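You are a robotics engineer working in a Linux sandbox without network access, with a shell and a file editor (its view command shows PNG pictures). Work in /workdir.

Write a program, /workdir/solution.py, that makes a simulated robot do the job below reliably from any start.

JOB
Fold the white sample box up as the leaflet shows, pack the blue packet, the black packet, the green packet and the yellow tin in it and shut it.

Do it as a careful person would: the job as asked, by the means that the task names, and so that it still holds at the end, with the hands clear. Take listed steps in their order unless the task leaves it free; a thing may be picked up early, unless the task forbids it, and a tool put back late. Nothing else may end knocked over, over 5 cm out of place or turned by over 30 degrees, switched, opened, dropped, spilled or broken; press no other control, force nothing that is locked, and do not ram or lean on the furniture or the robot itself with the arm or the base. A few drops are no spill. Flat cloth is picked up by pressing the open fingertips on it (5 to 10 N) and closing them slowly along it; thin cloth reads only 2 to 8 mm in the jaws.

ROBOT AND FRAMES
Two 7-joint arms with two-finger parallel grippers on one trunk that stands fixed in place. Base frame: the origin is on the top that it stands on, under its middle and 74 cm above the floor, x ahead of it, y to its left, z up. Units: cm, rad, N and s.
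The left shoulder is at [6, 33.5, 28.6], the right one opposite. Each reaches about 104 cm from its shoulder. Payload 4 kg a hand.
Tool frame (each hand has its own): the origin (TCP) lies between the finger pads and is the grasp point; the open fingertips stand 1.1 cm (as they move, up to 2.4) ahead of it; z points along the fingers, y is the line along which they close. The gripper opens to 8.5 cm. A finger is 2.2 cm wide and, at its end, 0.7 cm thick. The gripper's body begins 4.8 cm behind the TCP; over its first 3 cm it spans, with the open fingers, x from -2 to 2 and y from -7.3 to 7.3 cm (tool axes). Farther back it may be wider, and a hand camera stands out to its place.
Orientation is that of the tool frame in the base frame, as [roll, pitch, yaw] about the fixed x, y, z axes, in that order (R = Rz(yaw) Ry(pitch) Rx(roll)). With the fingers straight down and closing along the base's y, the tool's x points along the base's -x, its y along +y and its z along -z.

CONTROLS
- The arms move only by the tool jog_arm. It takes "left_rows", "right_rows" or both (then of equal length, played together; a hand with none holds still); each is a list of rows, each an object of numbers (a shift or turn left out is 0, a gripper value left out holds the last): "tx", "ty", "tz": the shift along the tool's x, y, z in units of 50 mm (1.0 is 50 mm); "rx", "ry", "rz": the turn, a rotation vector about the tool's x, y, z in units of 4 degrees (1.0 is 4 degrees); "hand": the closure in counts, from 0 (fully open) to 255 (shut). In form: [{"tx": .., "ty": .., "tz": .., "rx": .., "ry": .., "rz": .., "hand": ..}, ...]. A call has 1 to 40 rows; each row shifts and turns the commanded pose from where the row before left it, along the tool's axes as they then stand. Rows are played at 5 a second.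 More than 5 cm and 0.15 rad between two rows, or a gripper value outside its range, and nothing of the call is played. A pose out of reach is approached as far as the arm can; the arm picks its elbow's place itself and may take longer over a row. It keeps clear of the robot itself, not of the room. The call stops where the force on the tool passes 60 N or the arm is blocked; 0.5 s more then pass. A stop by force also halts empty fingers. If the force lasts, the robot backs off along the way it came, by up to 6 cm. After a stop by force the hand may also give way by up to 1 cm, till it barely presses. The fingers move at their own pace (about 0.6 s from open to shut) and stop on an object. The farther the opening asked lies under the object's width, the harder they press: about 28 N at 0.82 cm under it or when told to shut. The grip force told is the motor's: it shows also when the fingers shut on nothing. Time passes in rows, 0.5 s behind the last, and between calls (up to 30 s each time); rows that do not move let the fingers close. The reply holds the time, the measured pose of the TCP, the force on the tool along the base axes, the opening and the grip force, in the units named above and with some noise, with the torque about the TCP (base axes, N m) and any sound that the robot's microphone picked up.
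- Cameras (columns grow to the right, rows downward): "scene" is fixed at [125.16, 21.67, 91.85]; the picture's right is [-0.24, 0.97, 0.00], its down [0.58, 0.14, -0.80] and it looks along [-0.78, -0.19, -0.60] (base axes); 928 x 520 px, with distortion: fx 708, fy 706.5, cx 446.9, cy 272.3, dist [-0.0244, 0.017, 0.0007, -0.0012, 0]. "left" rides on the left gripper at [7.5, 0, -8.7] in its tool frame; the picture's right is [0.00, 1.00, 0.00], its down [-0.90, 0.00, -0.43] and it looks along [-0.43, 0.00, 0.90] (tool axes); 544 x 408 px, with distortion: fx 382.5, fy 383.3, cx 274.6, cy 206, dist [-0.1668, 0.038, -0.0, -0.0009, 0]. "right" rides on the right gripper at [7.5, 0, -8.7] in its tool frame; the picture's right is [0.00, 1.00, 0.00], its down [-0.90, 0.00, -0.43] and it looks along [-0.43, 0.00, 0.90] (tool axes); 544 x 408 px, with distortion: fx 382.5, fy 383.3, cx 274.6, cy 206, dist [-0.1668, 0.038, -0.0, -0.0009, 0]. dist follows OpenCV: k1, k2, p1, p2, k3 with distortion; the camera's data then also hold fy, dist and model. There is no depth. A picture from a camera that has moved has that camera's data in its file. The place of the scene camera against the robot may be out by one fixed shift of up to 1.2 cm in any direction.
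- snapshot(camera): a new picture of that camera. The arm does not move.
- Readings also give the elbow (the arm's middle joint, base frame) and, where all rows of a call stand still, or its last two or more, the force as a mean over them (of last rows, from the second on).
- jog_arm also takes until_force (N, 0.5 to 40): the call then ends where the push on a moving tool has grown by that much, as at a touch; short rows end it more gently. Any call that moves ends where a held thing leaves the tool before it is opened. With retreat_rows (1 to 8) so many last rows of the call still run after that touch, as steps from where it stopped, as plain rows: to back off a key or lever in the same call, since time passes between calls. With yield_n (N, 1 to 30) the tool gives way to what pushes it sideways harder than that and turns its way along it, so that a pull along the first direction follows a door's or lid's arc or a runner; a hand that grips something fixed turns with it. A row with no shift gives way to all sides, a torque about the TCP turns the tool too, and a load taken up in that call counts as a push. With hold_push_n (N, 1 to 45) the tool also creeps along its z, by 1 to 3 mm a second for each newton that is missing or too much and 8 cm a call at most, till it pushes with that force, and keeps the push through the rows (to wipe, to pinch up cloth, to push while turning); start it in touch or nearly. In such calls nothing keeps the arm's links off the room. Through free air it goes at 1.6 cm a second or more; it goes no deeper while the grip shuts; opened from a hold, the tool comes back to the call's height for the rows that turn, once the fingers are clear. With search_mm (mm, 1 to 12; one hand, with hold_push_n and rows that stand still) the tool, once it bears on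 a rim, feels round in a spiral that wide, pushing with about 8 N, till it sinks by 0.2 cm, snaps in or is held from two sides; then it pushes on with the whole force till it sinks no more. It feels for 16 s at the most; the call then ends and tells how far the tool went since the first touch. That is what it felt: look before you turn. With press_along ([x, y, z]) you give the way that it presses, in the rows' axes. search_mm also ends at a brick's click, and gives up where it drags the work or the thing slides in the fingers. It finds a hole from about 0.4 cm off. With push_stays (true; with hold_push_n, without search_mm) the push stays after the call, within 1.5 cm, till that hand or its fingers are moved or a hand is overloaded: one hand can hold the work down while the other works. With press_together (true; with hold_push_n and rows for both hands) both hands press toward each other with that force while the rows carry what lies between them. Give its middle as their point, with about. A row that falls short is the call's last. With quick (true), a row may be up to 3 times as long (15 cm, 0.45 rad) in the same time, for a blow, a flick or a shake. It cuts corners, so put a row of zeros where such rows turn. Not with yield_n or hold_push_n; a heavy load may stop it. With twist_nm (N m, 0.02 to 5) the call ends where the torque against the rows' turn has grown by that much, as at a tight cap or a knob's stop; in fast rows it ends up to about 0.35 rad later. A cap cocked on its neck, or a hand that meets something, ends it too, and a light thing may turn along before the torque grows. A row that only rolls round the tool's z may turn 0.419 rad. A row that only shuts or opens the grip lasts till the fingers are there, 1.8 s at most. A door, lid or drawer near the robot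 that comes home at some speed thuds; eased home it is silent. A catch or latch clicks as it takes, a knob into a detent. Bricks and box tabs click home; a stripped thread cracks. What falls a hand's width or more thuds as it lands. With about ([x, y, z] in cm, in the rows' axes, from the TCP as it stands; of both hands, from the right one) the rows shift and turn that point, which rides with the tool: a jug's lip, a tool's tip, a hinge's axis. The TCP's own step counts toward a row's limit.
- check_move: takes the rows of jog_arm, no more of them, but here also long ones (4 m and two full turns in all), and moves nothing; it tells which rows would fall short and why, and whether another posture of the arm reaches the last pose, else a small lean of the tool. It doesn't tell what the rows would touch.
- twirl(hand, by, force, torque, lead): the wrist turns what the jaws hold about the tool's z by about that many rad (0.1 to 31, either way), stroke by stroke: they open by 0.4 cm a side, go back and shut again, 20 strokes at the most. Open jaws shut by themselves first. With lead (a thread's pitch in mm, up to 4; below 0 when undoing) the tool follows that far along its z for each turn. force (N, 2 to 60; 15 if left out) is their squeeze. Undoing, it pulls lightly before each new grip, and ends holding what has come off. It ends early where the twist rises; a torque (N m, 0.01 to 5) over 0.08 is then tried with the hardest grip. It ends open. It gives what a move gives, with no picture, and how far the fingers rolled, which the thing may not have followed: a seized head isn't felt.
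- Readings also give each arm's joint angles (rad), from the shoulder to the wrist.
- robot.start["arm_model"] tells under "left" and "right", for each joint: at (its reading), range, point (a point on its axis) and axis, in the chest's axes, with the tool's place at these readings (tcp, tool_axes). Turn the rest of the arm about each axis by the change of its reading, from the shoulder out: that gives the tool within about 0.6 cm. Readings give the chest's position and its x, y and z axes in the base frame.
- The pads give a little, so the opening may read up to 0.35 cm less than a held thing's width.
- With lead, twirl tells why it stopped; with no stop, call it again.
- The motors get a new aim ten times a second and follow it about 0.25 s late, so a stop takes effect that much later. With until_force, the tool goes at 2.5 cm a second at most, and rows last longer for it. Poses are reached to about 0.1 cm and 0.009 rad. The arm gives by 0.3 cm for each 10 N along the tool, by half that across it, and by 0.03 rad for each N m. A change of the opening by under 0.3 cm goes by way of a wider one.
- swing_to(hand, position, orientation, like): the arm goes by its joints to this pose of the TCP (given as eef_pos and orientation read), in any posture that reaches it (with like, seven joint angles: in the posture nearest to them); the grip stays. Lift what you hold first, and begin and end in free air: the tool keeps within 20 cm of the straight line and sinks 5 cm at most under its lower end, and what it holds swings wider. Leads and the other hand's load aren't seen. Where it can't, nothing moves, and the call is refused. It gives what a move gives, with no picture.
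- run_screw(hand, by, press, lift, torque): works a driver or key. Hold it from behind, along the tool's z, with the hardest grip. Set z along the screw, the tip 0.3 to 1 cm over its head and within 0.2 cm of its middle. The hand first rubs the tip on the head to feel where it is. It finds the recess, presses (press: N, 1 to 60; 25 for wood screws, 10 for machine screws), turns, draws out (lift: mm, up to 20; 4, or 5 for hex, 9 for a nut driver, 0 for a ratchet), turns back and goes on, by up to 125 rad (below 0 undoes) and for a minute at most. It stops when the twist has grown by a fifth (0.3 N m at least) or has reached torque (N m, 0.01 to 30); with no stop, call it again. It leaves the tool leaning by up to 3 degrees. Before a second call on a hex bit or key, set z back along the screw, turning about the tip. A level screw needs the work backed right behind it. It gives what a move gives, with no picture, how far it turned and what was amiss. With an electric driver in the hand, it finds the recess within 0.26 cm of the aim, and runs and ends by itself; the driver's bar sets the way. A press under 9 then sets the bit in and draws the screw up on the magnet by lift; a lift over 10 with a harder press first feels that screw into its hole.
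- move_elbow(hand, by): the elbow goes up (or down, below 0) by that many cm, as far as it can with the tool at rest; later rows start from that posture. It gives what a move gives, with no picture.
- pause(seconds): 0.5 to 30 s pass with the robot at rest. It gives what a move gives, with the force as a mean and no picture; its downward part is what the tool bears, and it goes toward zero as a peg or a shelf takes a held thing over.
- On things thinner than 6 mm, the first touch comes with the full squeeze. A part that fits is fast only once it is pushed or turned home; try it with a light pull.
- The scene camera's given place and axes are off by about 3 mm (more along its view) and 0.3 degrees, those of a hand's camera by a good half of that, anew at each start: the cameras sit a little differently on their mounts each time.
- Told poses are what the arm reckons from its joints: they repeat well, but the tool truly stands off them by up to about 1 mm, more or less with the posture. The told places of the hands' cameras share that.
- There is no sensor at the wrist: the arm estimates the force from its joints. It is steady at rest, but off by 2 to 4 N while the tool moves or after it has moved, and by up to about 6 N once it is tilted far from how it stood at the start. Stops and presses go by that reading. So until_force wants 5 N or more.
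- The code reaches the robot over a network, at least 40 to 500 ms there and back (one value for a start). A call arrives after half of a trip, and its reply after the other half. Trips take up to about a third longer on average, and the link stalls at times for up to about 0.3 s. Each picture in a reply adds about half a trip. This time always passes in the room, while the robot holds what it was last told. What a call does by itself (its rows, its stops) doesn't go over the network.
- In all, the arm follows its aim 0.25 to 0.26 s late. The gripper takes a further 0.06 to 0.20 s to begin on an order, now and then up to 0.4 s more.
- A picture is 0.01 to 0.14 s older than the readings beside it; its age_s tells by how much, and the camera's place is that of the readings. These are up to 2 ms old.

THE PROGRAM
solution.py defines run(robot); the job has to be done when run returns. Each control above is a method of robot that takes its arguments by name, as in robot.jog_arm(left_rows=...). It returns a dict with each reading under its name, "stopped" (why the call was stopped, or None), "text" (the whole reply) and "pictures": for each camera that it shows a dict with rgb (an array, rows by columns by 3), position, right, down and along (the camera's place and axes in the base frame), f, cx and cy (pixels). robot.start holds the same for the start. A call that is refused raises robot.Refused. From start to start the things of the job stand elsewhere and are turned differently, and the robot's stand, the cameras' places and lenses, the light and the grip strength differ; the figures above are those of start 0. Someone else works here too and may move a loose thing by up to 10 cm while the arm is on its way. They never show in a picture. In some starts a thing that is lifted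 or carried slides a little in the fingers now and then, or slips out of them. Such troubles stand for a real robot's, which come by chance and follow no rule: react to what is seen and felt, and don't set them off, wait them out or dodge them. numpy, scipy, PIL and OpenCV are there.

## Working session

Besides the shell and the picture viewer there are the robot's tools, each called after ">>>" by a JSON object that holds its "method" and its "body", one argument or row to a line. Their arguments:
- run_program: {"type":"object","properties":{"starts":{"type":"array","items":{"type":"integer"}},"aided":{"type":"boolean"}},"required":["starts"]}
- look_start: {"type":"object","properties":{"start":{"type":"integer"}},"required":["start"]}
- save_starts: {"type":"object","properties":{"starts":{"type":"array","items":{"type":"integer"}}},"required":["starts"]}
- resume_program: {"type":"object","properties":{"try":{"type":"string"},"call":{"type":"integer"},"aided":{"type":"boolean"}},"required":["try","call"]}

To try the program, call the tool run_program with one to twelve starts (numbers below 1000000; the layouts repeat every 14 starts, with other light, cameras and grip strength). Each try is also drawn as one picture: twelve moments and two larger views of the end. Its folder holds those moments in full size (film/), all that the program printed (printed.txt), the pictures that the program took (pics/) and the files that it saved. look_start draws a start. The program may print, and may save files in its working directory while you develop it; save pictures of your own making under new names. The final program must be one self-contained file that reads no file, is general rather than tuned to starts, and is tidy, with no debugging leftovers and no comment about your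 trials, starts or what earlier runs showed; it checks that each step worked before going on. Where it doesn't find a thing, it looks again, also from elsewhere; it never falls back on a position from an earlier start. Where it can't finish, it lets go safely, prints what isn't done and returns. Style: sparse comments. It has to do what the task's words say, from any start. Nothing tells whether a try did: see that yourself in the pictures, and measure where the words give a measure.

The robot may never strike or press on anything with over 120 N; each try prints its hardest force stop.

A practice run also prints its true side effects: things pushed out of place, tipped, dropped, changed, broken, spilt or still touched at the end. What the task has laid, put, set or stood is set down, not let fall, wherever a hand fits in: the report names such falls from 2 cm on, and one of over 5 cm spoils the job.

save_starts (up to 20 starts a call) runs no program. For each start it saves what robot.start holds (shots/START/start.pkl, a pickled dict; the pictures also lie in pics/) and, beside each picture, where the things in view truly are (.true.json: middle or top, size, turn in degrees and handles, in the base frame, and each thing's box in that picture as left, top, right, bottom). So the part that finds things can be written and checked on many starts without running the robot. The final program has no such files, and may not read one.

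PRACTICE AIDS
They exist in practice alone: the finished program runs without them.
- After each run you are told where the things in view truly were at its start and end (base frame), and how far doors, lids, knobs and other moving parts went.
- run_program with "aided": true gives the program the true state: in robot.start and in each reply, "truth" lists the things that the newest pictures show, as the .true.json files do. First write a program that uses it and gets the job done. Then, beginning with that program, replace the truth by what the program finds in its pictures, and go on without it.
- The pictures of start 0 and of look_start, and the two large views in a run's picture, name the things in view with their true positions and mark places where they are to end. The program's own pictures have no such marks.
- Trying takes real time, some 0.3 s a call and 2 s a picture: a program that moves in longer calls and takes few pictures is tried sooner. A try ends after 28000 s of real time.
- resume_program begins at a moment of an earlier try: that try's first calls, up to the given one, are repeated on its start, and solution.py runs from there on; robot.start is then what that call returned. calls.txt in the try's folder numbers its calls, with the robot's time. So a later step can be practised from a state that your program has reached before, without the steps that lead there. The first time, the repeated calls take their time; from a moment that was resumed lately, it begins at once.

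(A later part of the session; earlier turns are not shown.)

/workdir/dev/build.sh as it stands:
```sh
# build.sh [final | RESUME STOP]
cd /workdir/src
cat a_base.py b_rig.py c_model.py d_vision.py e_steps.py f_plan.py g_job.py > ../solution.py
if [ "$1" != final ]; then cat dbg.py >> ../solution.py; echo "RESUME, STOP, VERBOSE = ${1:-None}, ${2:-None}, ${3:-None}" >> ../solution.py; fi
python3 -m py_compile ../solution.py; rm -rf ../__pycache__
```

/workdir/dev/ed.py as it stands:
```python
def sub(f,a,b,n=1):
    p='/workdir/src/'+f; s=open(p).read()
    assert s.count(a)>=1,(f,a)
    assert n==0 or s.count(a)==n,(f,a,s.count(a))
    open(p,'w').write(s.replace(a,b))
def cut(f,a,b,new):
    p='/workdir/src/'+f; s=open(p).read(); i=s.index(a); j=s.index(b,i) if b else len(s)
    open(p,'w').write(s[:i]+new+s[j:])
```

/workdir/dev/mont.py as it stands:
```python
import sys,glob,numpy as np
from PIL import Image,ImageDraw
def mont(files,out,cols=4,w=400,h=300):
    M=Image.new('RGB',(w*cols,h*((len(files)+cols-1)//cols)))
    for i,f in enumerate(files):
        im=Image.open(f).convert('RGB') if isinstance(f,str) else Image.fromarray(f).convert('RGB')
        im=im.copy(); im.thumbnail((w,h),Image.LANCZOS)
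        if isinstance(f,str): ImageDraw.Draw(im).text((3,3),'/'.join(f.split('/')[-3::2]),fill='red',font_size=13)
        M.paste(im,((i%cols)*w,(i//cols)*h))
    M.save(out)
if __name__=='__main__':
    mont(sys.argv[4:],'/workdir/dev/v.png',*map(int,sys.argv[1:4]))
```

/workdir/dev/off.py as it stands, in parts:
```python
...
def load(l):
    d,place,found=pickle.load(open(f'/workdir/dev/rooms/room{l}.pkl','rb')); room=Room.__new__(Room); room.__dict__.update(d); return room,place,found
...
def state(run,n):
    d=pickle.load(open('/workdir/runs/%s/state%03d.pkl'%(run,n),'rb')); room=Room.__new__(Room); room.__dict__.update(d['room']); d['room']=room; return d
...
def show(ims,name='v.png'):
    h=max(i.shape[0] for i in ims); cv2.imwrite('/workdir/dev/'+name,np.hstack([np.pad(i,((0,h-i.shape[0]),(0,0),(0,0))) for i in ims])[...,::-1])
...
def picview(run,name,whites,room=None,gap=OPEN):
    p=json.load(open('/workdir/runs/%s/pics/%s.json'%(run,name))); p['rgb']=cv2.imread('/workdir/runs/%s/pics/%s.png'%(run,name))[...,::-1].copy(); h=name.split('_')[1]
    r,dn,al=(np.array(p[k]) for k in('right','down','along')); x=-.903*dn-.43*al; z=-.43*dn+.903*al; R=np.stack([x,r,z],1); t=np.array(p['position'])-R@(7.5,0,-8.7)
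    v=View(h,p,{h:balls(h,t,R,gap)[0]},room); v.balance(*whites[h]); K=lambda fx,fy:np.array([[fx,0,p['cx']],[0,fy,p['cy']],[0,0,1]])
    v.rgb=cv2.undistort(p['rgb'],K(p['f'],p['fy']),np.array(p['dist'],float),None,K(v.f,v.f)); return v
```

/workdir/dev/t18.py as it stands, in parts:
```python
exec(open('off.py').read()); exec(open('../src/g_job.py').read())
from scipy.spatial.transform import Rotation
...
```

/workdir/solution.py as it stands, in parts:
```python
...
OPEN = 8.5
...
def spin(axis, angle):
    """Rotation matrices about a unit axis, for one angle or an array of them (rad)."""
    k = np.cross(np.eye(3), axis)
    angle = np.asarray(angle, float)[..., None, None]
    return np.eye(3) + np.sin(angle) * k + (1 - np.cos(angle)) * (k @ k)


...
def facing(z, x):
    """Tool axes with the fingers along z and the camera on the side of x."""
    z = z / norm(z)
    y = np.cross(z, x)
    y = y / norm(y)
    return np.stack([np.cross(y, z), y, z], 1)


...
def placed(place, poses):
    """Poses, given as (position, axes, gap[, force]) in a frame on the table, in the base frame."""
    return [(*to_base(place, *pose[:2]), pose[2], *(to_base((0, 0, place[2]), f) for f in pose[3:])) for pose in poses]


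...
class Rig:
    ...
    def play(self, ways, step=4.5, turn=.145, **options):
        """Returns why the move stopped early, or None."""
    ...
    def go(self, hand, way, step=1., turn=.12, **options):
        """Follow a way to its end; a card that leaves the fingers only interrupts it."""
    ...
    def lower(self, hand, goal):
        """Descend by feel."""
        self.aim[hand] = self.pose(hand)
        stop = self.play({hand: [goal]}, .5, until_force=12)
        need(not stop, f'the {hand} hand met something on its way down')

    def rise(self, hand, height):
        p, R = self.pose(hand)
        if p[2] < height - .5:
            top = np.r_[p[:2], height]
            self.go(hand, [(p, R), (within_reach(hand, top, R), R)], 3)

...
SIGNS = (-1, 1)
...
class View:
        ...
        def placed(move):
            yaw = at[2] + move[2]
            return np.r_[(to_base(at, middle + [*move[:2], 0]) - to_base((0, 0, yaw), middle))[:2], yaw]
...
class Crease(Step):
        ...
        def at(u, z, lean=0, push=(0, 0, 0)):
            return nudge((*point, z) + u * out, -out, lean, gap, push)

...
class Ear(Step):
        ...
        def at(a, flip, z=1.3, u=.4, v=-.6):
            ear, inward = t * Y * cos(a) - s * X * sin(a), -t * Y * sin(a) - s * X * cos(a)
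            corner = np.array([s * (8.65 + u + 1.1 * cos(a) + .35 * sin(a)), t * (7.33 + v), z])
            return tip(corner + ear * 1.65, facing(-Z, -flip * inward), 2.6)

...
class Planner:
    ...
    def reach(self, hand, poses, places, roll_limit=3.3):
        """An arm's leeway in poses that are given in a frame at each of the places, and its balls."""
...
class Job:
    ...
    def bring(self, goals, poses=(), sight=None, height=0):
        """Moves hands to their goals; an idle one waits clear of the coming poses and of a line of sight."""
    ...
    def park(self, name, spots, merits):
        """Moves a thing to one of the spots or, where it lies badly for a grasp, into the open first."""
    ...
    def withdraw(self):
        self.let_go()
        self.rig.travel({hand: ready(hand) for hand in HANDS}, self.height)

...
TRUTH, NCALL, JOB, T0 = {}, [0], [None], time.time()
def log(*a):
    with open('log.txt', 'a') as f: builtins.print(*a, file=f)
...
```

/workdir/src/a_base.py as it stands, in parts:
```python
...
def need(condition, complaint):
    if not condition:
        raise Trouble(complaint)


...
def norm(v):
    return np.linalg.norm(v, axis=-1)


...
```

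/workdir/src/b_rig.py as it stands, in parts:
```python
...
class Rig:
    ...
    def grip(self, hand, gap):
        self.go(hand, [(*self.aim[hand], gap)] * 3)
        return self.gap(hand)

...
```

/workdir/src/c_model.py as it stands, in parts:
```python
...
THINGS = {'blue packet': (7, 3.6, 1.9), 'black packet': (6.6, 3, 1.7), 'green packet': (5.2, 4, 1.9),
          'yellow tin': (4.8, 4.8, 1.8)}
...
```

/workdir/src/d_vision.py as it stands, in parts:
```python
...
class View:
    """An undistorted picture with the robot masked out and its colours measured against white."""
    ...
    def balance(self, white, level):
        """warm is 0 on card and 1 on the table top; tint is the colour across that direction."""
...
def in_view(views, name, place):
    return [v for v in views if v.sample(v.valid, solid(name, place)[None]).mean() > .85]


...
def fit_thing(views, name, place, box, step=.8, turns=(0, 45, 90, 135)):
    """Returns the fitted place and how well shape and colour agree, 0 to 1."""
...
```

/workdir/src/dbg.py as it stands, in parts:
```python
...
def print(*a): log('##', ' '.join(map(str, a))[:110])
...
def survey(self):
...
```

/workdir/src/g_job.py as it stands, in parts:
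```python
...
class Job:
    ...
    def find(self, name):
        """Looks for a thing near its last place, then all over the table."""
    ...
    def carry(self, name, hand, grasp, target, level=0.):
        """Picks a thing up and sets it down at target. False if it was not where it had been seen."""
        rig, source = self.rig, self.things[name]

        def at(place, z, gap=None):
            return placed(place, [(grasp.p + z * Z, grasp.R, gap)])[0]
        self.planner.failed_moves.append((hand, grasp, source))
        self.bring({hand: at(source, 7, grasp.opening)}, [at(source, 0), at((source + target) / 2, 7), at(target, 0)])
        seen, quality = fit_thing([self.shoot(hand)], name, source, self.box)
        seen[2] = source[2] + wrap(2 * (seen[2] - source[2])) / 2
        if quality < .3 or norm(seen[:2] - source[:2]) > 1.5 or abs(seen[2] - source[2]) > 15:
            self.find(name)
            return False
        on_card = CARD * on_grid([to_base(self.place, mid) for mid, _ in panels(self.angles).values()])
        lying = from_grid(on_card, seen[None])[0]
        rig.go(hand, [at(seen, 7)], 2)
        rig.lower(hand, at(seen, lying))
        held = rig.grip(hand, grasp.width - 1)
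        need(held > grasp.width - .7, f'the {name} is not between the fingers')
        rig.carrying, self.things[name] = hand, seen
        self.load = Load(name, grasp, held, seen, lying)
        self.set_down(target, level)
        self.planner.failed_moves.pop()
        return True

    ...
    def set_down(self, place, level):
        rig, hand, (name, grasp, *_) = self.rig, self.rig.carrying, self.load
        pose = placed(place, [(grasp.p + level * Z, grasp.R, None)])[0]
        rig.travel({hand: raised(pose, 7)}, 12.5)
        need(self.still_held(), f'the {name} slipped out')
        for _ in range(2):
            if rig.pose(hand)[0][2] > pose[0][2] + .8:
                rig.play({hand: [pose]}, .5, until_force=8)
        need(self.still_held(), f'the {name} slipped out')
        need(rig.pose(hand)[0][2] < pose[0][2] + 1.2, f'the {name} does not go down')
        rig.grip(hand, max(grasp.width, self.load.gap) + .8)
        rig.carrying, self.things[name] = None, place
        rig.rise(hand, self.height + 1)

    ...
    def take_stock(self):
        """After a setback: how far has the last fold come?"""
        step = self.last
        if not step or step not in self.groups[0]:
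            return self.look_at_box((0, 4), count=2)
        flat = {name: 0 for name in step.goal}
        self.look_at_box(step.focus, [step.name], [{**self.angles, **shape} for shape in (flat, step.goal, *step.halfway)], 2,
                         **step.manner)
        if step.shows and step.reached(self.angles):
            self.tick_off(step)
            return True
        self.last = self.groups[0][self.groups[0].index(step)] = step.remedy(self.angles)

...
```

View /workdir/dev/v.png

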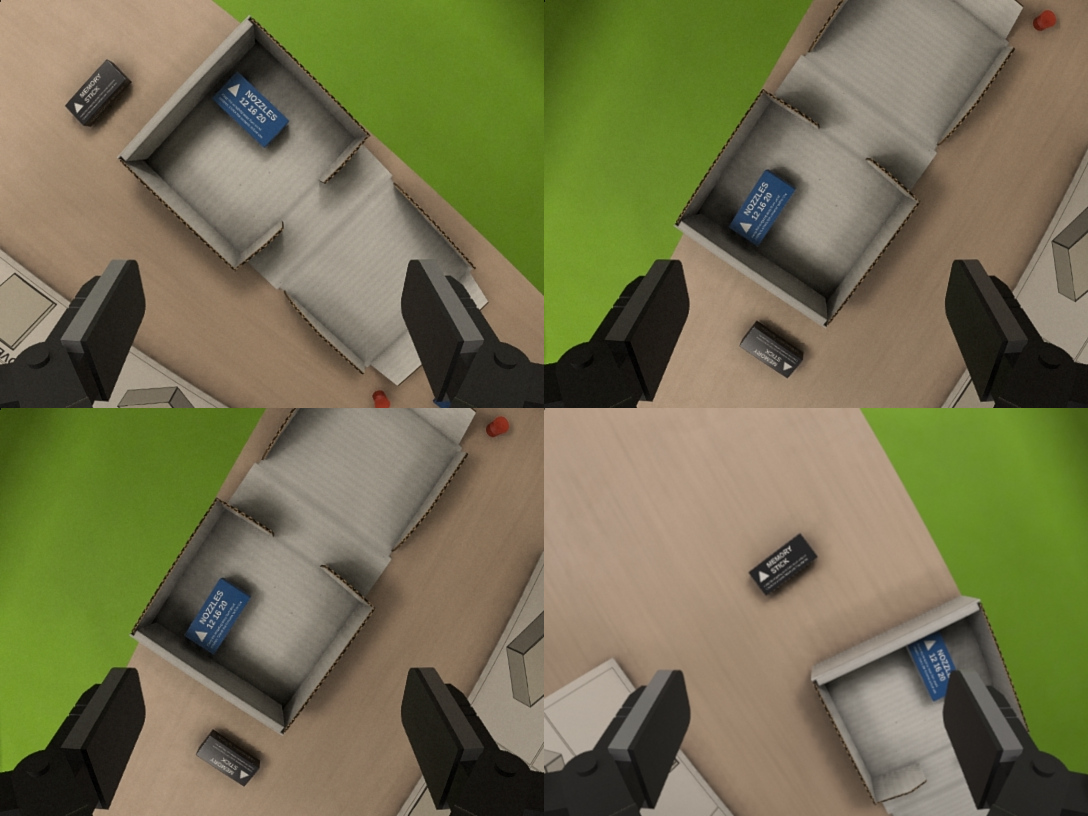

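```bash
cd /workdir/src; python3 - <<'EOF'
exec(open('../dev/ed.py').read())
sub('g_job.py','''        need(held > grasp.width - .7, f'the {name} is not between the fingers')
''','''        if held < grasp.width - .7:  # a packet that has fallen may lie on its side
            held = rig.grip(hand, THINGS[name][2] - 1)
        need(held > THINGS[name][2] - .5, f'the {name} is not between the fingers')
''')
sub('g_job.py','''        rig.carrying, self.things[name] = None, place
''','''        rig.carrying, self.load, self.things[name] = None, None, place
''')
sub('g_job.py','''        """After a setback: how far has the last fold come?"""
''','''        """After a setback: where has a load ended up, and how far has the last fold come?"""
        if self.load:
            self.find(self.load.name)
            self.load = None
''')
EOF
grep -n "PACK\|SLIDE" ../runs/074_start195/log.txt; ls ../runs/074_start195/state*; grep -c . ../runs/074_start195/calls.txt; sed -n 255,262p ../runs/074_start195/calls.txt | cut -c1-100; cat a_base.py
```

```text
5:[52 156s 226r] SLIDE left [-9.  0.  5.] 0.0 to [  55.7   -0.8 -172.8] 8
26:[213 627s 693r] SLIDE left [-9.  0.  5.] 0.0 to [ 53.8   1.5 177.9] 2
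33:[261 771s 812r] PACK blue packet left db0.0 [ 37.  46. 120.] -> [ 57.   3. 448.] err [-0.05  0.1 ]
34:[273 802s 835r] PACK black packet left db0.0 [ 45.  37. 232.] -> [ 50.  -2. 267.] err [-0.05  0.  ]
35:[286 835s 865r] PACK green packet left db0.0 [ 55.  44. 176.] -> [ 51.   5. 268.] err [ 0.05 -0.1 ]
36:[299 874s 899r] PACK yellow tin left db0.0 [57. 53.  0.] -> [ 56.  -3. 268.] err [0.05 0.2 ]
../runs/074_start195/state033.pkl
../runs/074_start195/state052.pkl
../runs/074_start195/state063.pkl
../runs/074_start195/state084.pkl
../runs/074_start195/state101.pkl
../runs/074_start195/state118.pkl
../runs/074_start195/state134.pkl
../runs/074_start195/state151.pkl
../runs/074_start195/state166.pkl
../runs/074_start195/state193.pkl
../runs/074_start195/state213.pkl
../runs/074_start195/state223.pkl
../runs/074_start195/state243.pkl
../runs/074_start195/state261.pkl
../runs/074_start195/state273.pkl
../runs/074_start195/state286.pkl
../runs/074_start195/state299.pkl
../runs/074_start195/state311.pkl
../runs/074_start195/state327.pkl
361
255 755.5 s jog_arm
256 758.3 s pause
257 761.5 s jog_arm
258 763.1 s jog_arm
259 767.6 s jog_arm
260 771.1 s jog_arm
261 771.5 s snapshot
262 777.0 s jog_arm
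"""Fold the sample box, pack the four things in it and shut it. Units: cm, N; hinge and yaw angles in degrees."""
import itertools
from collections import Counter, namedtuple
from contextlib import suppress
from functools import cache

import cv2
import numpy as np
from scipy import ndimage, sparse
from scipy.sparse.csgraph import dijkstra
from scipy.spatial import cKDTree
from scipy.spatial.transform import Rotation

X, Y, Z = np.eye(3)
HANDS = ('left', 'right')
OTHER = {'left': 'right', 'right': 'left'}
OPEN = 8.5


class Trouble(Exception):
    pass


def need(condition, complaint):
    if not condition:
        raise Trouble(complaint)


# ---------------------------------------------------------------- geometry

def sin(a):
    return np.sin(np.radians(a))


def cos(a):
    return np.cos(np.radians(a))


def norm(v):
    return np.linalg.norm(v, axis=-1)


def wrap(a):
    return (a + 180) % 360 - 180


def polar(a):
    return np.array([cos(a), sin(a)])


def spin(axis, angle):
    """Rotation matrices about a unit axis, for one angle or an array of them (rad)."""
    k = np.cross(np.eye(3), axis)
    angle = np.asarray(angle, float)[..., None, None]
    return np.eye(3) + np.sin(angle) * k + (1 - np.cos(angle)) * (k @ k)


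def turn_between(a, b):
    return Rotation.from_matrix(a.T @ b).as_rotvec()


def facing(z, x):
    """Tool axes with the fingers along z and the camera on the side of x."""
    z = z / norm(z)
    y = np.cross(z, x)
    y = y / norm(y)
    return np.stack([np.cross(y, z), y, z], 1)


def down(toward, lean):
    return toward * sin(lean) - Z * cos(lean)


def to_base(place, p, R=None):
    """Carry points (or a pose) from a frame on the table, place = (x, y, yaw), into the base frame."""
    place = np.asarray(place, float)
    B = spin(Z, np.radians(place[..., 2]))
    p = (B @ np.asarray(p, float)[..., None])[..., 0] + place * [1, 1, 0]
    return p if R is None else (p, B @ R)


def placed(place, poses):
    """Poses, given as (position, axes, gap[, force]) in a frame on the table, in the base frame."""
    return [(*to_base(place, *pose[:2]), pose[2], *(to_base((0, 0, place[2]), f) for f in pose[3:])) for pose in poses]


def to_local(place, p):
    place = np.asarray(place, float)
    return ((p - place * [1, 1, 0])[..., None, :] @ spin(Z, np.radians(place[..., 2])))[..., 0, :]


# ---------------------------------------------------------------- arm model

UPPER, FORE, WRIST = 42.08, 31.43, 30.95
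SIDE = {'left': 1, 'right': -1}
SHOULDER = {h: np.array([6, 33.5 * s, 28.6]) for h, s in SIDE.items()}
JOINT_SIGNS = {h: np.array([-s, 1, s, 1, s, 1, s]) for h, s in SIDE.items()}
JOINT_STIFFNESS = np.array([950] * 4 + [620] * 3) * 100
TOOL_GIVE = np.array([.017, .017, .03])
FLIP = np.diag([-1., -1, 1])
RADII = np.array([1.2, 1.2, 1.9, 1.9, 2.3, 2.3, 4.2, 2.6, 2.6, 4.5, 4.7, 4.7, 4.9, 4.5, 4.5, 4.8, 5.5, 5, 5, 5])
HAND_BALLS = 13
HAND, ARM, UPPER_ARM = slice(HAND_BALLS), slice(HAND_BALLS, None), slice(-3, None)
COLUMNS = ((0, 0, 5.5, 14), (0, 0, 2.5, 150), (6, 33.5, 5.2, 34), (6, -33.5, 5.2, 34))  # x, y, radius, top
BERTH = np.where(RADII > 2.5, 1.4, .4)  # what the robot keeps clear of the arms' bases on top of that


def tip_ahead(gap):
    return np.sqrt(5.7 ** 2 - (gap / 2 - .55) ** 2) - 3.29


def posture(hand, p, R):
    """Joint angles with the elbow up, each counted right-handed about its link."""
    v = p - WRIST * R[..., 2] - SHOULDER[hand]
    j1 = np.arctan2(v[..., 1], v[..., 0])
    j4 = np.arccos(np.clip((norm(v) ** 2 - UPPER ** 2 - FORE ** 2) / (2 * UPPER * FORE), -1, 1))
    j2 = np.arctan2(norm(v[..., :2]), v[..., 2]) - np.arctan2(FORE * np.sin(j4), UPPER + FORE * np.cos(j4))
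    M = np.swapaxes(spin(Z, j1) @ spin(Y, j2 + j4), -1, -2) @ R @ FLIP
    return np.stack([j1, j2, 0 * j1, j4, np.arctan2(M[..., 1, 2], M[..., 0, 2]),
                     np.arccos(np.clip(M[..., 2, 2], -1, 1)), np.arctan2(M[..., 2, 1], -M[..., 2, 0])], -1)


def forward(hand, q):
    """Tool pose and the joints' (point, axis) pairs."""
    p, R, joints = SHOULDER[hand], np.eye(3), []
    for i, length in enumerate((0, 0, UPPER, 0, FORE, 0, WRIST)):
        axis = Y if i % 2 else Z
        joints.append((p, R @ axis))
        R = R @ spin(axis, q[..., i])
        p = p + length * R[..., 2]
    return p, R @ FLIP, joints


def hand_balls(gap):
    tip = tip_ahead(gap)
    fingers = [(0, s * y, z) for y, z in ((gap / 2 + .2, tip - 1.2), (gap / 2 + 1.2, tip - 5.1), (4.5, -6.7))
               for s in (-1, 1)]
    return np.array(fingers + [(0, 0, -9), (7.3, 0, -10.3), (6, 0, -14), (-.5, 0, -14), (0, 0, -19.5),
                               (0, 0, -25), (0, 0, -WRIST)])


def balls(hand, p, R, gap):
    """Centres of the balls (RADII) that stand for an arm, and its joint angles."""
    q = posture(hand, p, R)
    tool = p[..., None, :] + hand_balls(gap) @ np.swapaxes(R, -1, -2)
    lean = np.sin(q[..., 1])
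    elbow = SHOULDER[hand] + UPPER * np.stack([lean * np.cos(q[..., 0]), lean * np.sin(q[..., 0]),
                                               np.cos(q[..., 1])], -1)
    links = [tool[..., -1, :] * (1 - u) + elbow * u for u in (.25, .5, .75, 1)]
    links += [elbow * (1 - u) + SHOULDER[hand] * u for u in (.22, .44, .66)]
    return np.concatenate([tool, np.stack(links, -2)], -2), q


def joint_margin(q):
    """Roughly the travel that is left before a joint's limit or a singular posture."""
    return np.minimum.reduce([(q[..., 3] - .42) * 9, (2.5 - q[..., 3]) * 20, (2.02 - q[..., 5]) * 25,
                              (q[..., 5] - .2) * 25, (2.2 - abs(q[..., 0])) * 25, (2.2 - abs(q[..., 4])) * 25,
                              (q[..., 1] + .33) * 20])


def apart(a, b, which_a=slice(None), which_b=slice(None)):
    a, b = a[..., which_a, :], b[..., which_b, :]
    squares = (a * a).sum(-1)[..., None] + (b * b).sum(-1)[..., None, :] - 2 * a @ np.swapaxes(b, -1, -2)
    return (np.sqrt(np.maximum(squares, 0)) - RADII[which_a, None] - RADII[which_b]).min((-1, -2))


def from_columns(points, berth=0):
    return np.min([np.maximum(norm(points[..., :2] - (x, y)) - r, points[..., 2] - top) - berth * bool(y)
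                   for x, y, r, top in COLUMNS], 0)
```

```bash
cd /workdir/dev; cat > exp_flip.py <<'EOF'

_s2 = Job.survey
def survey2(self):
    _s2(self)
    rig = self.rig
    for name in list(THINGS)[:3]:
        L, W, H = THINGS[name]; at = self.things[name]; best = None
        for roll, sg in itertools.product((90, 270), SIGNS):
            poses = [(np.array([0, 0, z]), spin(Z, np.radians(roll)) @ spin(Y, np.radians(lean * sg)) @ facing(-Z, X), OPEN)
                     for lean, z in ((-40, 8), (-40, H / 2 + .9), (-40, 8), (0, 8), (50, 8), (50, W / 2 + .9))]
            m = self.planner.reach('left', poses, at[None])[0][0]
            if best is None or m > best[0]: best = m, placed(at, poses)
        m, P = best; log('flip', name, m)
        self.bring({'left': P[0]})
        rig.lower('left', P[1]); log(rig.grip('left', L - 1))
        rig.go('left', [p[:2] for p in P[2:5]], 2); rig.play({'left': [P[5][:2]]}, .5, until_force=8); rig.grip('left', OPEN)
        rig.rise('left', 14)
    self.withdraw()
    for name in list(THINGS)[:3]:
        self.find(name); log(TRUTH[name])
Job.survey = survey2
EOF
sh build.sh "'/workdir/runs/074_start195/state261.pkl'" "'green packet'"; cat exp_flip.py >> ../solution.py
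```

```text
(no output)
```

>>> {"method": "resume_program", "body": {
  "try": "runs/074_start195",
  "call": 261,
  "aided": true
}}

```text
start 195: the program ran to its end; ended at 939 s after 61 calls; force stops 0; side effects: none; picture: runs/075_start195/film.png
truly, at the start (base frame, cm): white sample box middle [47.9, 13.3, 0.2], turned -173.0 degrees; blue packet middle [37.2, 46.2, 1.0], turned -60.0 degrees; white sample box inside top [48.0, 13.1, 0.3], turned -173.0 degrees; black packet middle [45.3, 37.4, 0.9], turned -130.0 degrees; green packet middle [55.3, 44.1, 1.0], turned 177.0 degrees; yellow tin middle [57.2, 52.9, 0.9], turned -38.0 degrees; white sample box right back ear middle [38.1, 1.8, 0.2], turned to 0.0 degrees (shut 90.0, open 0.0); leaflet middle [17.4, 0.6, 13.3], turned 92.0 degrees; white sample box right side middle [36.8, 11.9, 0.2], turned to -0.0 degrees (shut 90.0, open 0.0); white sample box right lid wing middle [40.3, -8.1, 0.2], turned to 0.0 degrees (shut 90.0, open 0.0); white sample box back wall middle [49.2, 3.1, 0.2], turned to -0.0 degrees (shut 90.0, open 0.0); white sample box lid middle [50.4, -6.5, 0.2], turned to -0.0 degrees (shut 90.0, open 0.0); white sample box right front ear middle [35.6, 22.1, 0.2], turned to -0.0 degrees (shut 90.0, open 0.0); white sample box lid flap middle [51.5, -15.7, 0.2], turned to 0.0 degrees (shut 90.0, open 0.0); white sample box left back ear middle [60.3, 4.5, 0.2], turned to 0.0 degrees (shut 90.0, open 0.0); white sample box front wall middle [46.7, 23.4, 0.2], turned to -0.0 degrees (shut 90.0, open 0.0)
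truly, at the end (base frame, cm): white sample box middle [54.2, 1.3, 0.2], turned 178.0 degrees; blue packet middle [57.3, 3.5, 1.3], turned 88.0 degrees; white sample box inside top [54.2, 1.2, 0.3], turned 178.0 degrees; black packet middle [50.4, -1.9, 1.2], turned -92.0 degrees; green packet middle [51.0, 4.7, 1.3], turned -91.0 degrees; yellow tin middle [57.2, 52.9, 0.9], turned -38.0 degrees; black nozzle holder middle [37.0, -43.0, 2.6], turned -90.0 degrees; red suction cup middle [43.0, -34.0, 0.9], turned -90.0 degrees; green seal ring middle [49.0, -43.0, 1.5], turned -90.0 degrees; seal rest middle [49.0, -43.0, 0.8], turned 90.0 degrees; white sample box lid flap middle [53.1, -26.6, 2.0], turned to 63.9 degrees (shut 90.0, open 0.0); white sample box right lid wing middle [45.4, -18.6, 2.1], turned to 94.7 degrees (shut 90.0, open 0.0); grey end plate middle [41.0, -64.0, 1.8], turned 90.0 degrees
truly, parts that move: white sample box right back ear turns from 90 (shut) to 0 (open) degrees: 0 at the start, -27.9 to 155.1 on the way, 86.5 at the end; white sample box right side turns from 90 (shut) to 0 (open) degrees: -0 at the start, -0 to 146.8 on the way, 89 at the end; white sample box right lid wing turns from 90 (shut) to 0 (open) degrees: 0 at the start, 0 to 167.1 on the way, 94.7 at the end; white sample box back wall turns from 90 (shut) to 0 (open) degrees: -0 at the start, -0.3 to 1.9 on the way, 0 at the end; white sample box lid turns from 90 (shut) to 0 (open) degrees: -0 at the start, -0.3 to 0.2 on the way, -0 at the end; white sample box right front ear turns from 90 (shut) to 0 (open) degrees: -0 at the start, -27.9 to 153.5 on the way, 89.6 at the end; white sample box lid flap turns from 90 (shut) to 0 (open) degrees: 0 at the start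, 0 to 115.2 on the way, 63.9 at the end; white sample box left back ear turns from 90 (shut) to 0 (open) degrees: 0 at the start, -27.9 to 153.5 on the way, 85.5 at the end
```

```bash
cd /workdir/runs/075_start195; cut -c1-220 log.txt
```

```text
flip blue packet -12.781421386387526
6.92
     >> 266 jog_arm left hand out of reach, approached as far as the arm can: row 14 (row 14: joint 4 at its end (1 is at the shoulder); short by 0.0 cm and 0.07 rad)
## Setback: the left hand stopped: out of reach
[276 809s 583r] PACK blue packet left db0.0 [ 37.  46. 120.] -> [ 57.   3. 268.] err [-2.25 -1.4 ]
   found blue packet [ 39.  48. 122.] err [0.05 0.  ]
[282 826s 595r] PACK blue packet left db0.0 [ 39.  48. 122.] -> [ 57.   3. 268.] err [0.05 0.  ]
[295 862s 621r] PACK black packet left db0.0 [ 45.  37. 232.] -> [ 50.  -2. 268.] err [-0.05  0.  ]
[307 894s 641r] PACK green packet left db0.0 [ 55.  44. 176.] -> [ 51.   5. 268.] err [ 0.05 -0.1 ]
## The box is folded, packed and shut.
END 668r fw=89 iw=92 lbe=86 lfe=90 ls=89 lf=64 rbe=86 rfe=90 rlwng=95 rs=89 wt=87
```

```bash
cd /workdir/dev; cat > exp_flip.py <<'EOF'

_s2 = Job.survey
def survey2(self):
    _s2(self)
    rig = self.rig
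    for name in list(THINGS)[:3]:
        L, W, H = THINGS[name]
        def options(places):
            for roll, sg in itertools.product((90, 270), SIGNS):
                poses = [(np.array([0, 0, z]), spin(Z, np.radians(roll)) @ spin(Y, np.radians(lean * sg)) @ facing(-Z, X), OPEN)
                         for lean, z in ((-40, 8), (-40, H / 2 + .9), (-40, 8), (0, 8), (50, 8), (50, W / 2 + .9))]
                yield self.planner.reach('left', poses, places)[0], poses
        spots, merits = self.spots(name)
        m = np.max([o[0] for o in options(spots)], 0); log('best', m.max())
        self.park(name, spots, merits / 3 + 3 * np.minimum(m, 3))
        at = self.things[name]
        m, poses = max(options(at[None]), key=lambda o: o[0][0]); P = placed(at, poses); log('flip', name, m)
        self.bring({'left': P[0]})
        rig.lower('left', P[1]); log(rig.grip('left', L - 1))
        rig.go('left', [p[:2] for p in P[2:5]], 2); rig.play({'left': [P[5][:2]]}, .5, until_force=8); rig.grip('left', OPEN)
        rig.rise('left', 14)
    self.withdraw()
    for name in list(THINGS)[:3]:
        self.find(name); log(TRUTH[name])
Job.survey = survey2
EOF
sh build.sh "'/workdir/runs/074_start195/state261.pkl'" "'green packet'"; cat exp_flip.py >> ../solution.py
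```

```text
(no output)
```

>>> {"method": "resume_program", "body": {
  "try": "runs/074_start195",
  "call": 261,
  "aided": true
}}

```text
start 195: the program ran to its end; ended at 1349 s after 219 calls; force stops 0; side effects: none; picture: runs/076_start195/film.png
truly, at the start (base frame, cm): white sample box middle [47.9, 13.3, 0.2], turned -173.0 degrees; blue packet middle [37.2, 46.2, 1.0], turned -60.0 degrees; white sample box inside top [48.0, 13.1, 0.3], turned -173.0 degrees; black packet middle [45.3, 37.4, 0.9], turned -130.0 degrees; green packet middle [55.3, 44.1, 1.0], turned 177.0 degrees; yellow tin middle [57.2, 52.9, 0.9], turned -38.0 degrees; white sample box right back ear middle [38.1, 1.8, 0.2], turned to 0.0 degrees (shut 90.0, open 0.0); leaflet middle [17.4, 0.6, 13.3], turned 92.0 degrees; white sample box right side middle [36.8, 11.9, 0.2], turned to -0.0 degrees (shut 90.0, open 0.0); white sample box right lid wing middle [40.3, -8.1, 0.2], turned to 0.0 degrees (shut 90.0, open 0.0); white sample box back wall middle [49.2, 3.1, 0.2], turned to -0.0 degrees (shut 90.0, open 0.0); white sample box lid middle [50.4, -6.5, 0.2], turned to -0.0 degrees (shut 90.0, open 0.0); white sample box right front ear middle [35.6, 22.1, 0.2], turned to -0.0 degrees (shut 90.0, open 0.0); white sample box lid flap middle [51.5, -15.7, 0.2], turned to 0.0 degrees (shut 90.0, open 0.0); white sample box left back ear middle [60.3, 4.5, 0.2], turned to 0.0 degrees (shut 90.0, open 0.0); white sample box front wall middle [46.7, 23.4, 0.2], turned to -0.0 degrees (shut 90.0, open 0.0)
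truly, at the end (base frame, cm): white sample box middle [54.1, 1.4, 0.2], turned 178.0 degrees; blue packet middle [57.1, 3.1, 2.1], turned -92.0 degrees; white sample box inside top [54.1, 1.2, 0.3], turned 178.0 degrees; black packet middle [50.5, -0.5, 1.8], turned -92.0 degrees; green packet middle [58.9, 43.1, 2.0], turned 149.0 degrees; yellow tin middle [57.2, 52.9, 0.9], turned -38.0 degrees; black nozzle holder middle [37.0, -43.0, 2.6], turned -90.0 degrees; red suction cup middle [43.0, -34.0, 0.9], turned -90.0 degrees; green seal ring middle [49.0, -43.0, 1.5], turned -90.0 degrees; seal rest middle [49.0, -43.0, 0.8], turned 90.0 degrees; white sample box lid flap middle [53.0, -26.6, 2.0], turned to 63.9 degrees (shut 90.0, open 0.0); white sample box right lid wing middle [45.2, -18.5, 2.1], turned to 94.6 degrees (shut 90.0, open 0.0); grey end plate middle [41.0, -64.0, 1.8], turned 90.0 degrees
truly, parts that move: white sample box right back ear turns from 90 (shut) to 0 (open) degrees: 0 at the start, 0 to 86.5 on the way, 80.8 at the end; white sample box right side turns from 90 (shut) to 0 (open) degrees: -0 at the start, -0 to 91.5 on the way, 91.5 at the end; white sample box right lid wing turns from 90 (shut) to 0 (open) degrees: 0 at the start, 0 to 94.7 on the way, 94.6 at the end; white sample box back wall turns from 90 (shut) to 0 (open) degrees: -0 at the start, -0.1 to -0 on the way, 0 at the end; white sample box lid turns from 90 (shut) to 0 (open) degrees: -0 at the start, -0 to 0.1 on the way, -0 at the end; white sample box right front ear turns from 90 (shut) to 0 (open) degrees: -0 at the start, -0 to 89.6 on the way, 89.6 at the end; white sample box lid flap turns from 90 (shut) to 0 (open) degrees: 0 at the start, 0 to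 63.9 on the way, 63.9 at the end; white sample box left back ear turns from 90 (shut) to 0 (open) degrees: 0 at the start, 0 to 85.5 on the way, 85.5 at the end
```

```bash
cd /workdir/runs/076_start195; cut -c1-220 log.txt
```

```text
best 5.598471727531637
[261 772s 2r] PARK blue packet left db0.0 [ 37.  46. 120.] -> [40. 48.  0.] 
flip blue packet [3.2]
6.92
best 5.598471727531637
[279 826s 36r] PARK black packet left db0.0 [ 45.  37. 232.] -> [46. 36.  0.] err [-0.05  0.  ]
flip black packet [3.59]
6.51
best 5.718207751467575
[297 878s 70r] PARK green packet left db0.0 [ 55.  44. 176.] -> [ 58.  42. 150.] err [ 0.05 -0.1 ]
flip green packet [3.85]
5.13
   found blue packet [ 40.  49. -14.] err [-0.1 -0.1]
{'name': 'blue packet', 'centre': [40.0, 49.0, 1.8], 'size': [7.0, 3.6, 1.9], 'yaw': 180.0, 'tilt': 90, 'foot_top_z': [0.0, 3.6]}
   found black packet [46. 37.  0.] err [-0.1 -0.5]
{'name': 'black packet', 'centre': [46.0, 37.3, 1.5], 'size': [6.6, 3.0, 1.7], 'yaw': 0.0, 'tilt': 90, 'foot_top_z': [0.0, 3.0]}
   found green packet [59. 43. -6.] err [ 0.  -0.2]
{'name': 'green packet', 'centre': [58.6, 43.2, 2.0], 'size': [5.2, 4.0, 1.9], 'yaw': 150.0, 'tilt': 90, 'foot_top_z': [0.0, 4.0]}
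[325 946s 114r] PACK blue packet left db0.0 [ 40.  49. -14.] -> [ 57.   3. 448.] err [-0.1 -0.1]
[340 993s 144r] PACK black packet left db0.0 [46. 37.  0.] -> [ 51.  -2. 268.] err [-0.1 -0.5]
     >> 348 jog_arm stopped in row 9 (left hand): the force on the tool changed by as much as was asked
     >> 349 jog_arm stopped in row 3 (left hand): the force on the tool changed by as much as was asked
## Setback: the black packet does not go down
     >> 352 jog_arm stopped in row 14 (left hand): the force on the tool changed by as much as was asked
[361 1042s 176r] PACK black packet left db0.5 [45. 37. -2.] -> [ 50.  -2. 268.] err [-0.8  0. ]
## Setback: the black packet is not in the box
[379 1087s 206r] PACK black packet left db1.5 [ 50.  -3. 262.] -> [ 50.  -2. 268.] err [-0.53 -0.75]
[391 1112s 225r] PACK green packet left db2.0 [59. 43. -6.] -> [ 51.   5. 178.] err [ 0.  -0.2]
   found green packet [ 59.  43. 303.] err [-0.  -0.1]
[396 1125s 234r] PACK green packet left db0.5 [ 59.  43. 303.] -> [ 55.  -3. 358.] err [-0.  -0.1]
   found green packet [ 58.  43. 174.] err [-0.1  0. ]
[401 1137s 242r] DRAG green packet left db0.0 [ 58.  43. 174.] -> [ 56.  40. 174.]
     >> 403 jog_arm stopped in row 13 (left hand): the force on the tool changed by as much as was asked
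## Setback: the left hand met something on its way down
[411 1162s 257r] DRAG green packet left db0.0 [ 58.  43. 174.] -> [ 56.  40. 174.]
     >> 413 jog_arm stopped in row 13 (left hand): the force on the tool changed by as much as was asked
## Setback: the left hand met something on its way down
[421 1187s 272r] DRAG green packet left db0.0 [ 58.  43. 174.] -> [ 56.  40. 174.]
     >> 423 jog_arm stopped in row 13 (left hand): the force on the tool changed by as much as was asked
## Setback: the left hand met something on its way down
[431 1213s 288r] DRAG green packet left db0.0 [ 58.  43. 174.] -> [ 56.  40. 174.]
     >> 434 jog_arm stopped in row 14 (left hand): the force on the tool changed by as much as was asked
## Setback: the left hand met something on its way down
[442 1243s 306r] DRAG green packet left db0.0 [ 58.  43. 174.] -> [ 56.  40. 174.]
     >> 445 jog_arm stopped in row 13 (left hand): the force on the tool changed by as much as was asked
## Setback: the left hand met something on its way down
[453 1274s 324r] DRAG green packet left db0.0 [ 58.  43. 174.] -> [ 56.  40. 174.]
     >> 455 jog_arm stopped in row 13 (left hand): the force on the tool changed by as much as was asked
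## Setback: the left hand met something on its way down
[463 1301s 341r] DRAG green packet left db0.0 [ 58.  43. 174.] -> [ 56.  40. 174.]
     >> 466 jog_arm stopped in row 14 (left hand): the force on the tool changed by as much as was asked
## Setback: the left hand met something on its way down
[474 1332s 359r] DRAG green packet left db0.0 [ 58.  43. 174.] -> [ 56.  40. 174.]
     >> 476 jog_arm stopped in row 13 (left hand): the force on the tool changed by as much as was asked
## Setback: the left hand met something on its way down
## Stopped, as the left hand met something on its way down. Not done: green packet, yellow tin, back, lid
END 367r fw=90 iw=92 lbe=86 lfe=90 llwng=98 ls=89 lf=64 rbe=81 rfe=90 rlwng=95 rs=92 wt=87
```

```bash
cd /workdir/runs; echo "slips in whole runs:"; grep -l "thud" 0[4-7]*/log.txt | wc -l; ls -d 0[4-7]*/ | wc -l; grep -h -B1 -A4 "thud" 0[5-7]*/log.txt | cut -c1-130 | grep -v Setback | head -70; ls 076_start195/pics/*.png | sed 's/.*\///' | tr '\n' ' '
```

```text
slips in whole runs:
10
103
     >> 203 jog_arm heard: thud
   look at [ 33.2 -23.1  69.6] err [0.93 1.06] 3.6 m0.86 n2 front=77 | bw=-2 iw=38 llwng=1 l=9 lf=1 wt=6
[208 588s 747r] SLIDE left [-9.  0.  5.] 0.0 to [ 27.2 -23.1  49.6] 4
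   look at [ 27.9 -23.7  48.9] err [-0.1 -0.5] -1.1 m0.78 n3 | 
[221 635s 796r] FOLD front right 0 1
--
     >> 332 jog_arm heard: thud
   look at [ 37.1 -34.3  88.2] err [0.08 0.11] 0.2 m0.98 n2 front=51 | fw=50 iw=46 l=1 rlwng=2 wt=52
## The box is folded, packed and shut.
END 94r fw=50 iw=46 lbe=85 lfe=90 ls=86 l=1 rbe=85 rfe=88 rlwng=2 rs=86 wt=52
--
[85 212s 304r] PARK blue packet right db0.5 [ 29. -50.  32.] -> [ 46. -26.  60.] err [-0.05  0.1 ]
     >> 92 jog_arm heard: thud | stopped in row 11 (right hand): the held thing left the tool
[100 254s 336r] PARK blue packet right db0.0 [ 41. -33.  32.] -> [ 46. -26.   0.] err [ 8.2 11.8]
   found blue packet [ 33. -45.  39.] err [-0.05  0.2 ]
[104 264s 347r] PARK blue packet right db0.5 [ 33. -45.  39.] -> [ 46. -26.  60.] err [-0.05  0.2 ]
--
[52 136s 207r] PARK green packet right db0.0 [32.  9. 93.] -> [14.  8.  0.] err [0.1 0. ]
     >> 59 jog_arm heard: thud | stopped in row 20 (right hand): the held thing left the tool
[67 174s 240r] SLIDE left [0. 3. 3.] 0.0 to [ 34.4  -2.6 144.8] 9
[78 198s 266r] FOLD s+ right 0 7
[78 198s 266r] PARK green packet right db0.0 [17.  8. 93.] -> [14.  8.  0.] err [-4.06 -0.24]
--
[74 162s 206r] PARK green packet right db0.0 [ 39. -39. 130.] -> [ 42. -50.   0.] err [-0.05  0.  ]
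     >> 80 jog_arm heard: thud | stopped in row 16 (right hand): the held thing left the tool
[88 197s 233r] SLIDE left [0. 3. 3.] 0.0 to [ 21.9 -28.8  33.1] 4
[100 222s 258r] PARK blue packet right db0.5 [ 29. -50.  33.] -> [ 46. -26.  60.] err [0.   0.05]
[110 248s 280r] PARK green packet right db0.0 [ 41. -46. 133.] -> [ 42. -50.   0.] err [ 0.61 -2.45]
--
[273 758s 785r] PACK black packet left db0.0 [ 49.  39. 123.] -> [ 52.  -7. 265.] err [0.15 0.1 ]
     >> 280 jog_arm heard: thud | stopped in row 29 (left hand): the held thing left the tool
[288 794s 817r] DRAG black packet left db1.2 [ 51.   5. 121.] -> [ 52.  12. 121.]
     >> 291 jog_arm stopped in row 9 (left hand): the force on the tool changed by as much as was asked
--
[258 699s 741r] PACK blue packet left db0.0 [45. 42. -3.] -> [ 60.   1. 259.] err [-0.2  0. ]
     >> 264 jog_arm heard: thud | stopped in row 17 (left hand): the held thing left the tool
   found blue packet [ 54.  16. 112.] err [0.  0.1]
[273 731s 764r] PACK blue packet left db0.0 [ 54.  16. 112.] -> [ 60.   1. 259.] err [0.  0.1]
     >> 282 jog_arm stopped in row 14 (left hand): the force on the tool changed by as much as was asked
308_right.png 311_left.png 329_left.png 349_left.png 370_left.png 372_left.png 375_left.png 379_left.png 391_left.png 393_left.png 411_right.png 413_right.png 415_left.png 426_left.png 430_right.png 432_left.png 434_left.png 444_left.png 448_left.png 450_left.png 453_left.png 455_left.png 463_right.png 465_left.png 474_right.png 476_left.png 484_right.png 486_left.png 495_right.png 497_left.png 507_right.png 509_left.png 517_right.png 519_left.png 529_right.png 531_left.png 
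```

```bash
cd /workdir/dev; cat > t44.py <<'EOF'
exec(open('off.py').read())
for n,(a,b,c) in list(THINGS.items())[:3]: THINGS[n+' side']=(a,c,b)
d=state('074_start195',261); W=d['whites']; box=(d['place'],d['angles'])
def cmp(vs,name,at,box):
    out=[]
    for n in (name,name+' side'):
        p,q=fit_thing(vs,n,at,box); out.append('%s q%.2f'%(np.round(p,1),q))
    return ' | '.join(out)
T={'blue packet':(40,49,0),'black packet':(46,37.3,0),'green packet':(58.6,43.2,150)}
V={k:picview('076_start195',k+'_left',W) for k in ('370','372','375')}
show([v.rgb for v in V.values()])
for ks in (['370'],['372'],['375'],['370','372'],['370','375'],['372','375']):
    for n,at in T.items(): print(ks,n,cmp([V[k] for k in ks],n,np.array(at,float)+[.5,.3,10],box))
print('flat')
import glob
for f in sorted(glob.glob('../runs/074*/survey.pkl'))[:6]:
    raws,place,things,whites=pickle.load(open(f,'rb')); vs=[]
    for raw in raws:
        if raw[0]=='scene': continue
        v=View(*raw); v.balance(*whites[v.camera]); vs.append(v)
    for n in T:
        some=sorted(in_view(vs,n,things[n]),key=lambda v:norm(v.eye[:2]-things[n][:2]))[:2]
        print(f[8:20],n,cmp(some,n,things[n],(place,{})))
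EOF
python3 t44.py
```

```text
['370'] blue packet [ 39.8  49.5 181. ] q0.63 | [40.  48.9  1. ] q1.00
['370'] black packet [46.2 37.1  0.2] q0.62 | [46.1 37.   1.8] q0.82
['370'] green packet [ 59.1  43.5 160. ] q0.00 | [ 59.1  43.5 160. ] q0.00
['372'] blue packet [ 39.4  50.1 -17. ] q0.56 | [ 39.8  49.2 178. ] q0.77
['372'] black packet [45.9 36.8  0.2] q0.58 | [46.  37.1 -0.5] q0.91
['372'] green packet [ 59.3  43.5 302.5] q0.47 | [ 59.   43.5 145.8] q0.62
['375'] blue packet [ 39.2  49.2 -15.5] q0.62 | [39.8 49.  -0.5] q0.88
['375'] black packet [45.5 36.7  2.5] q0.55 | [ 45.9  37.  181. ] q0.82
['375'] green packet [ 58.9  43.3 310. ] q0.52 | [ 58.6  43.1 149.5] q0.96
['370', '372'] blue packet [39.7 49.6 -0.5] q0.60 | [40.  49.  -0.5] q0.88
['370', '372'] black packet [46.1 36.8  1.8] q0.59 | [46.1 37.1  0.2] q0.85
['370', '372'] green packet [ 59.3  43.5 302.5] q0.47 | [ 59.   43.5 145.8] q0.62
['370', '375'] blue packet [ 39.7  49.  -15.5] q0.60 | [39.9 49.  -0.5] q0.93
['370', '375'] black packet [ 46.1  36.8 179.5] q0.55 | [ 46.  37. 181.] q0.81
['370', '375'] green packet [ 58.9  43.3 310. ] q0.52 | [ 58.6  43.1 149.5] q0.96
['372', '375'] blue packet [ 39.4  49.5 -14. ] q0.60 | [39.9 49.   0.2] q0.83
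['372', '375'] black packet [45.9 36.8  0.2] q0.55 | [ 46.   37.1 178.8] q0.85
['372', '375'] green packet [ 59.   43.4 313. ] q0.49 | [ 58.7  43.1 149.5] q0.78
flat
074_start182 blue packet [28.2 16.  77.2] q0.94 | [ 28.3  16.  248.2] q0.70
074_start182 black packet [39.6 23.4  1.5] q0.79 | [ 39.7  23.5 183. ] q0.85
074_start182 green packet [ 36.    2.7 132. ] q0.84 | [ 36.    2.9 152.2] q0.68
074_start184 blue packet [46.8 49.  27. ] q0.91 | [46.8 48.8 35.2] q0.82
074_start184 black packet [ 48.6  38.8 122.2] q0.85 | [ 48.6  38.3 294. ] q0.77
074_start184 green packet [ 58.4  46.3 162. ] q0.89 | [ 58.4  46.3 189.8] q0.64
074_start185 blue packet [46.6 54.9 80.2] q0.92 | [46.8 54.5 67.5] q0.75
074_start185 black packet [49.1 46.  76.5] q0.83 | [48.9 46.  74.2] q0.92
074_start185 green packet [ 37.4  41.6 273. ] q0.88 | [ 38.   41.5 265.5] q0.76
074_start186 blue packet [ 44.1 -49.2 114.8] q0.93 | [ 44.3 -49.  114.8] q0.81
074_start186 black packet [ 36.5 -51.3 318.8] q0.80 | [ 37.  -51.2 136.5] q0.74
074_start186 green packet [ 45.4 -18.9  71.2] q0.87 | [ 45.4 -18.8  93.8] q0.64
074_start188 blue packet [55.7 30.9 26.2] q0.83 | [55.6 30.6 15. ] q0.62
074_start188 black packet [55.9 39.7 57. ] q0.85 | [55.6 39.8 55.5] q0.89
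074_start188 green packet [ 41.3  34.3 160.5] q0.85 | [ 41.4  34.6 328.5] q0.74
074_start189 blue packet [44.7 42.4 -3.8] q0.94 | [44.7 42.6  7.5] q0.73
074_start189 black packet [42.6 56.4 21. ] q0.65 | [ 43.2  56.5 204. ] q0.68
074_start189 green packet [ 53.4  51.  156. ] q0.88 | [ 53.4  51.  313.5] q0.58
```

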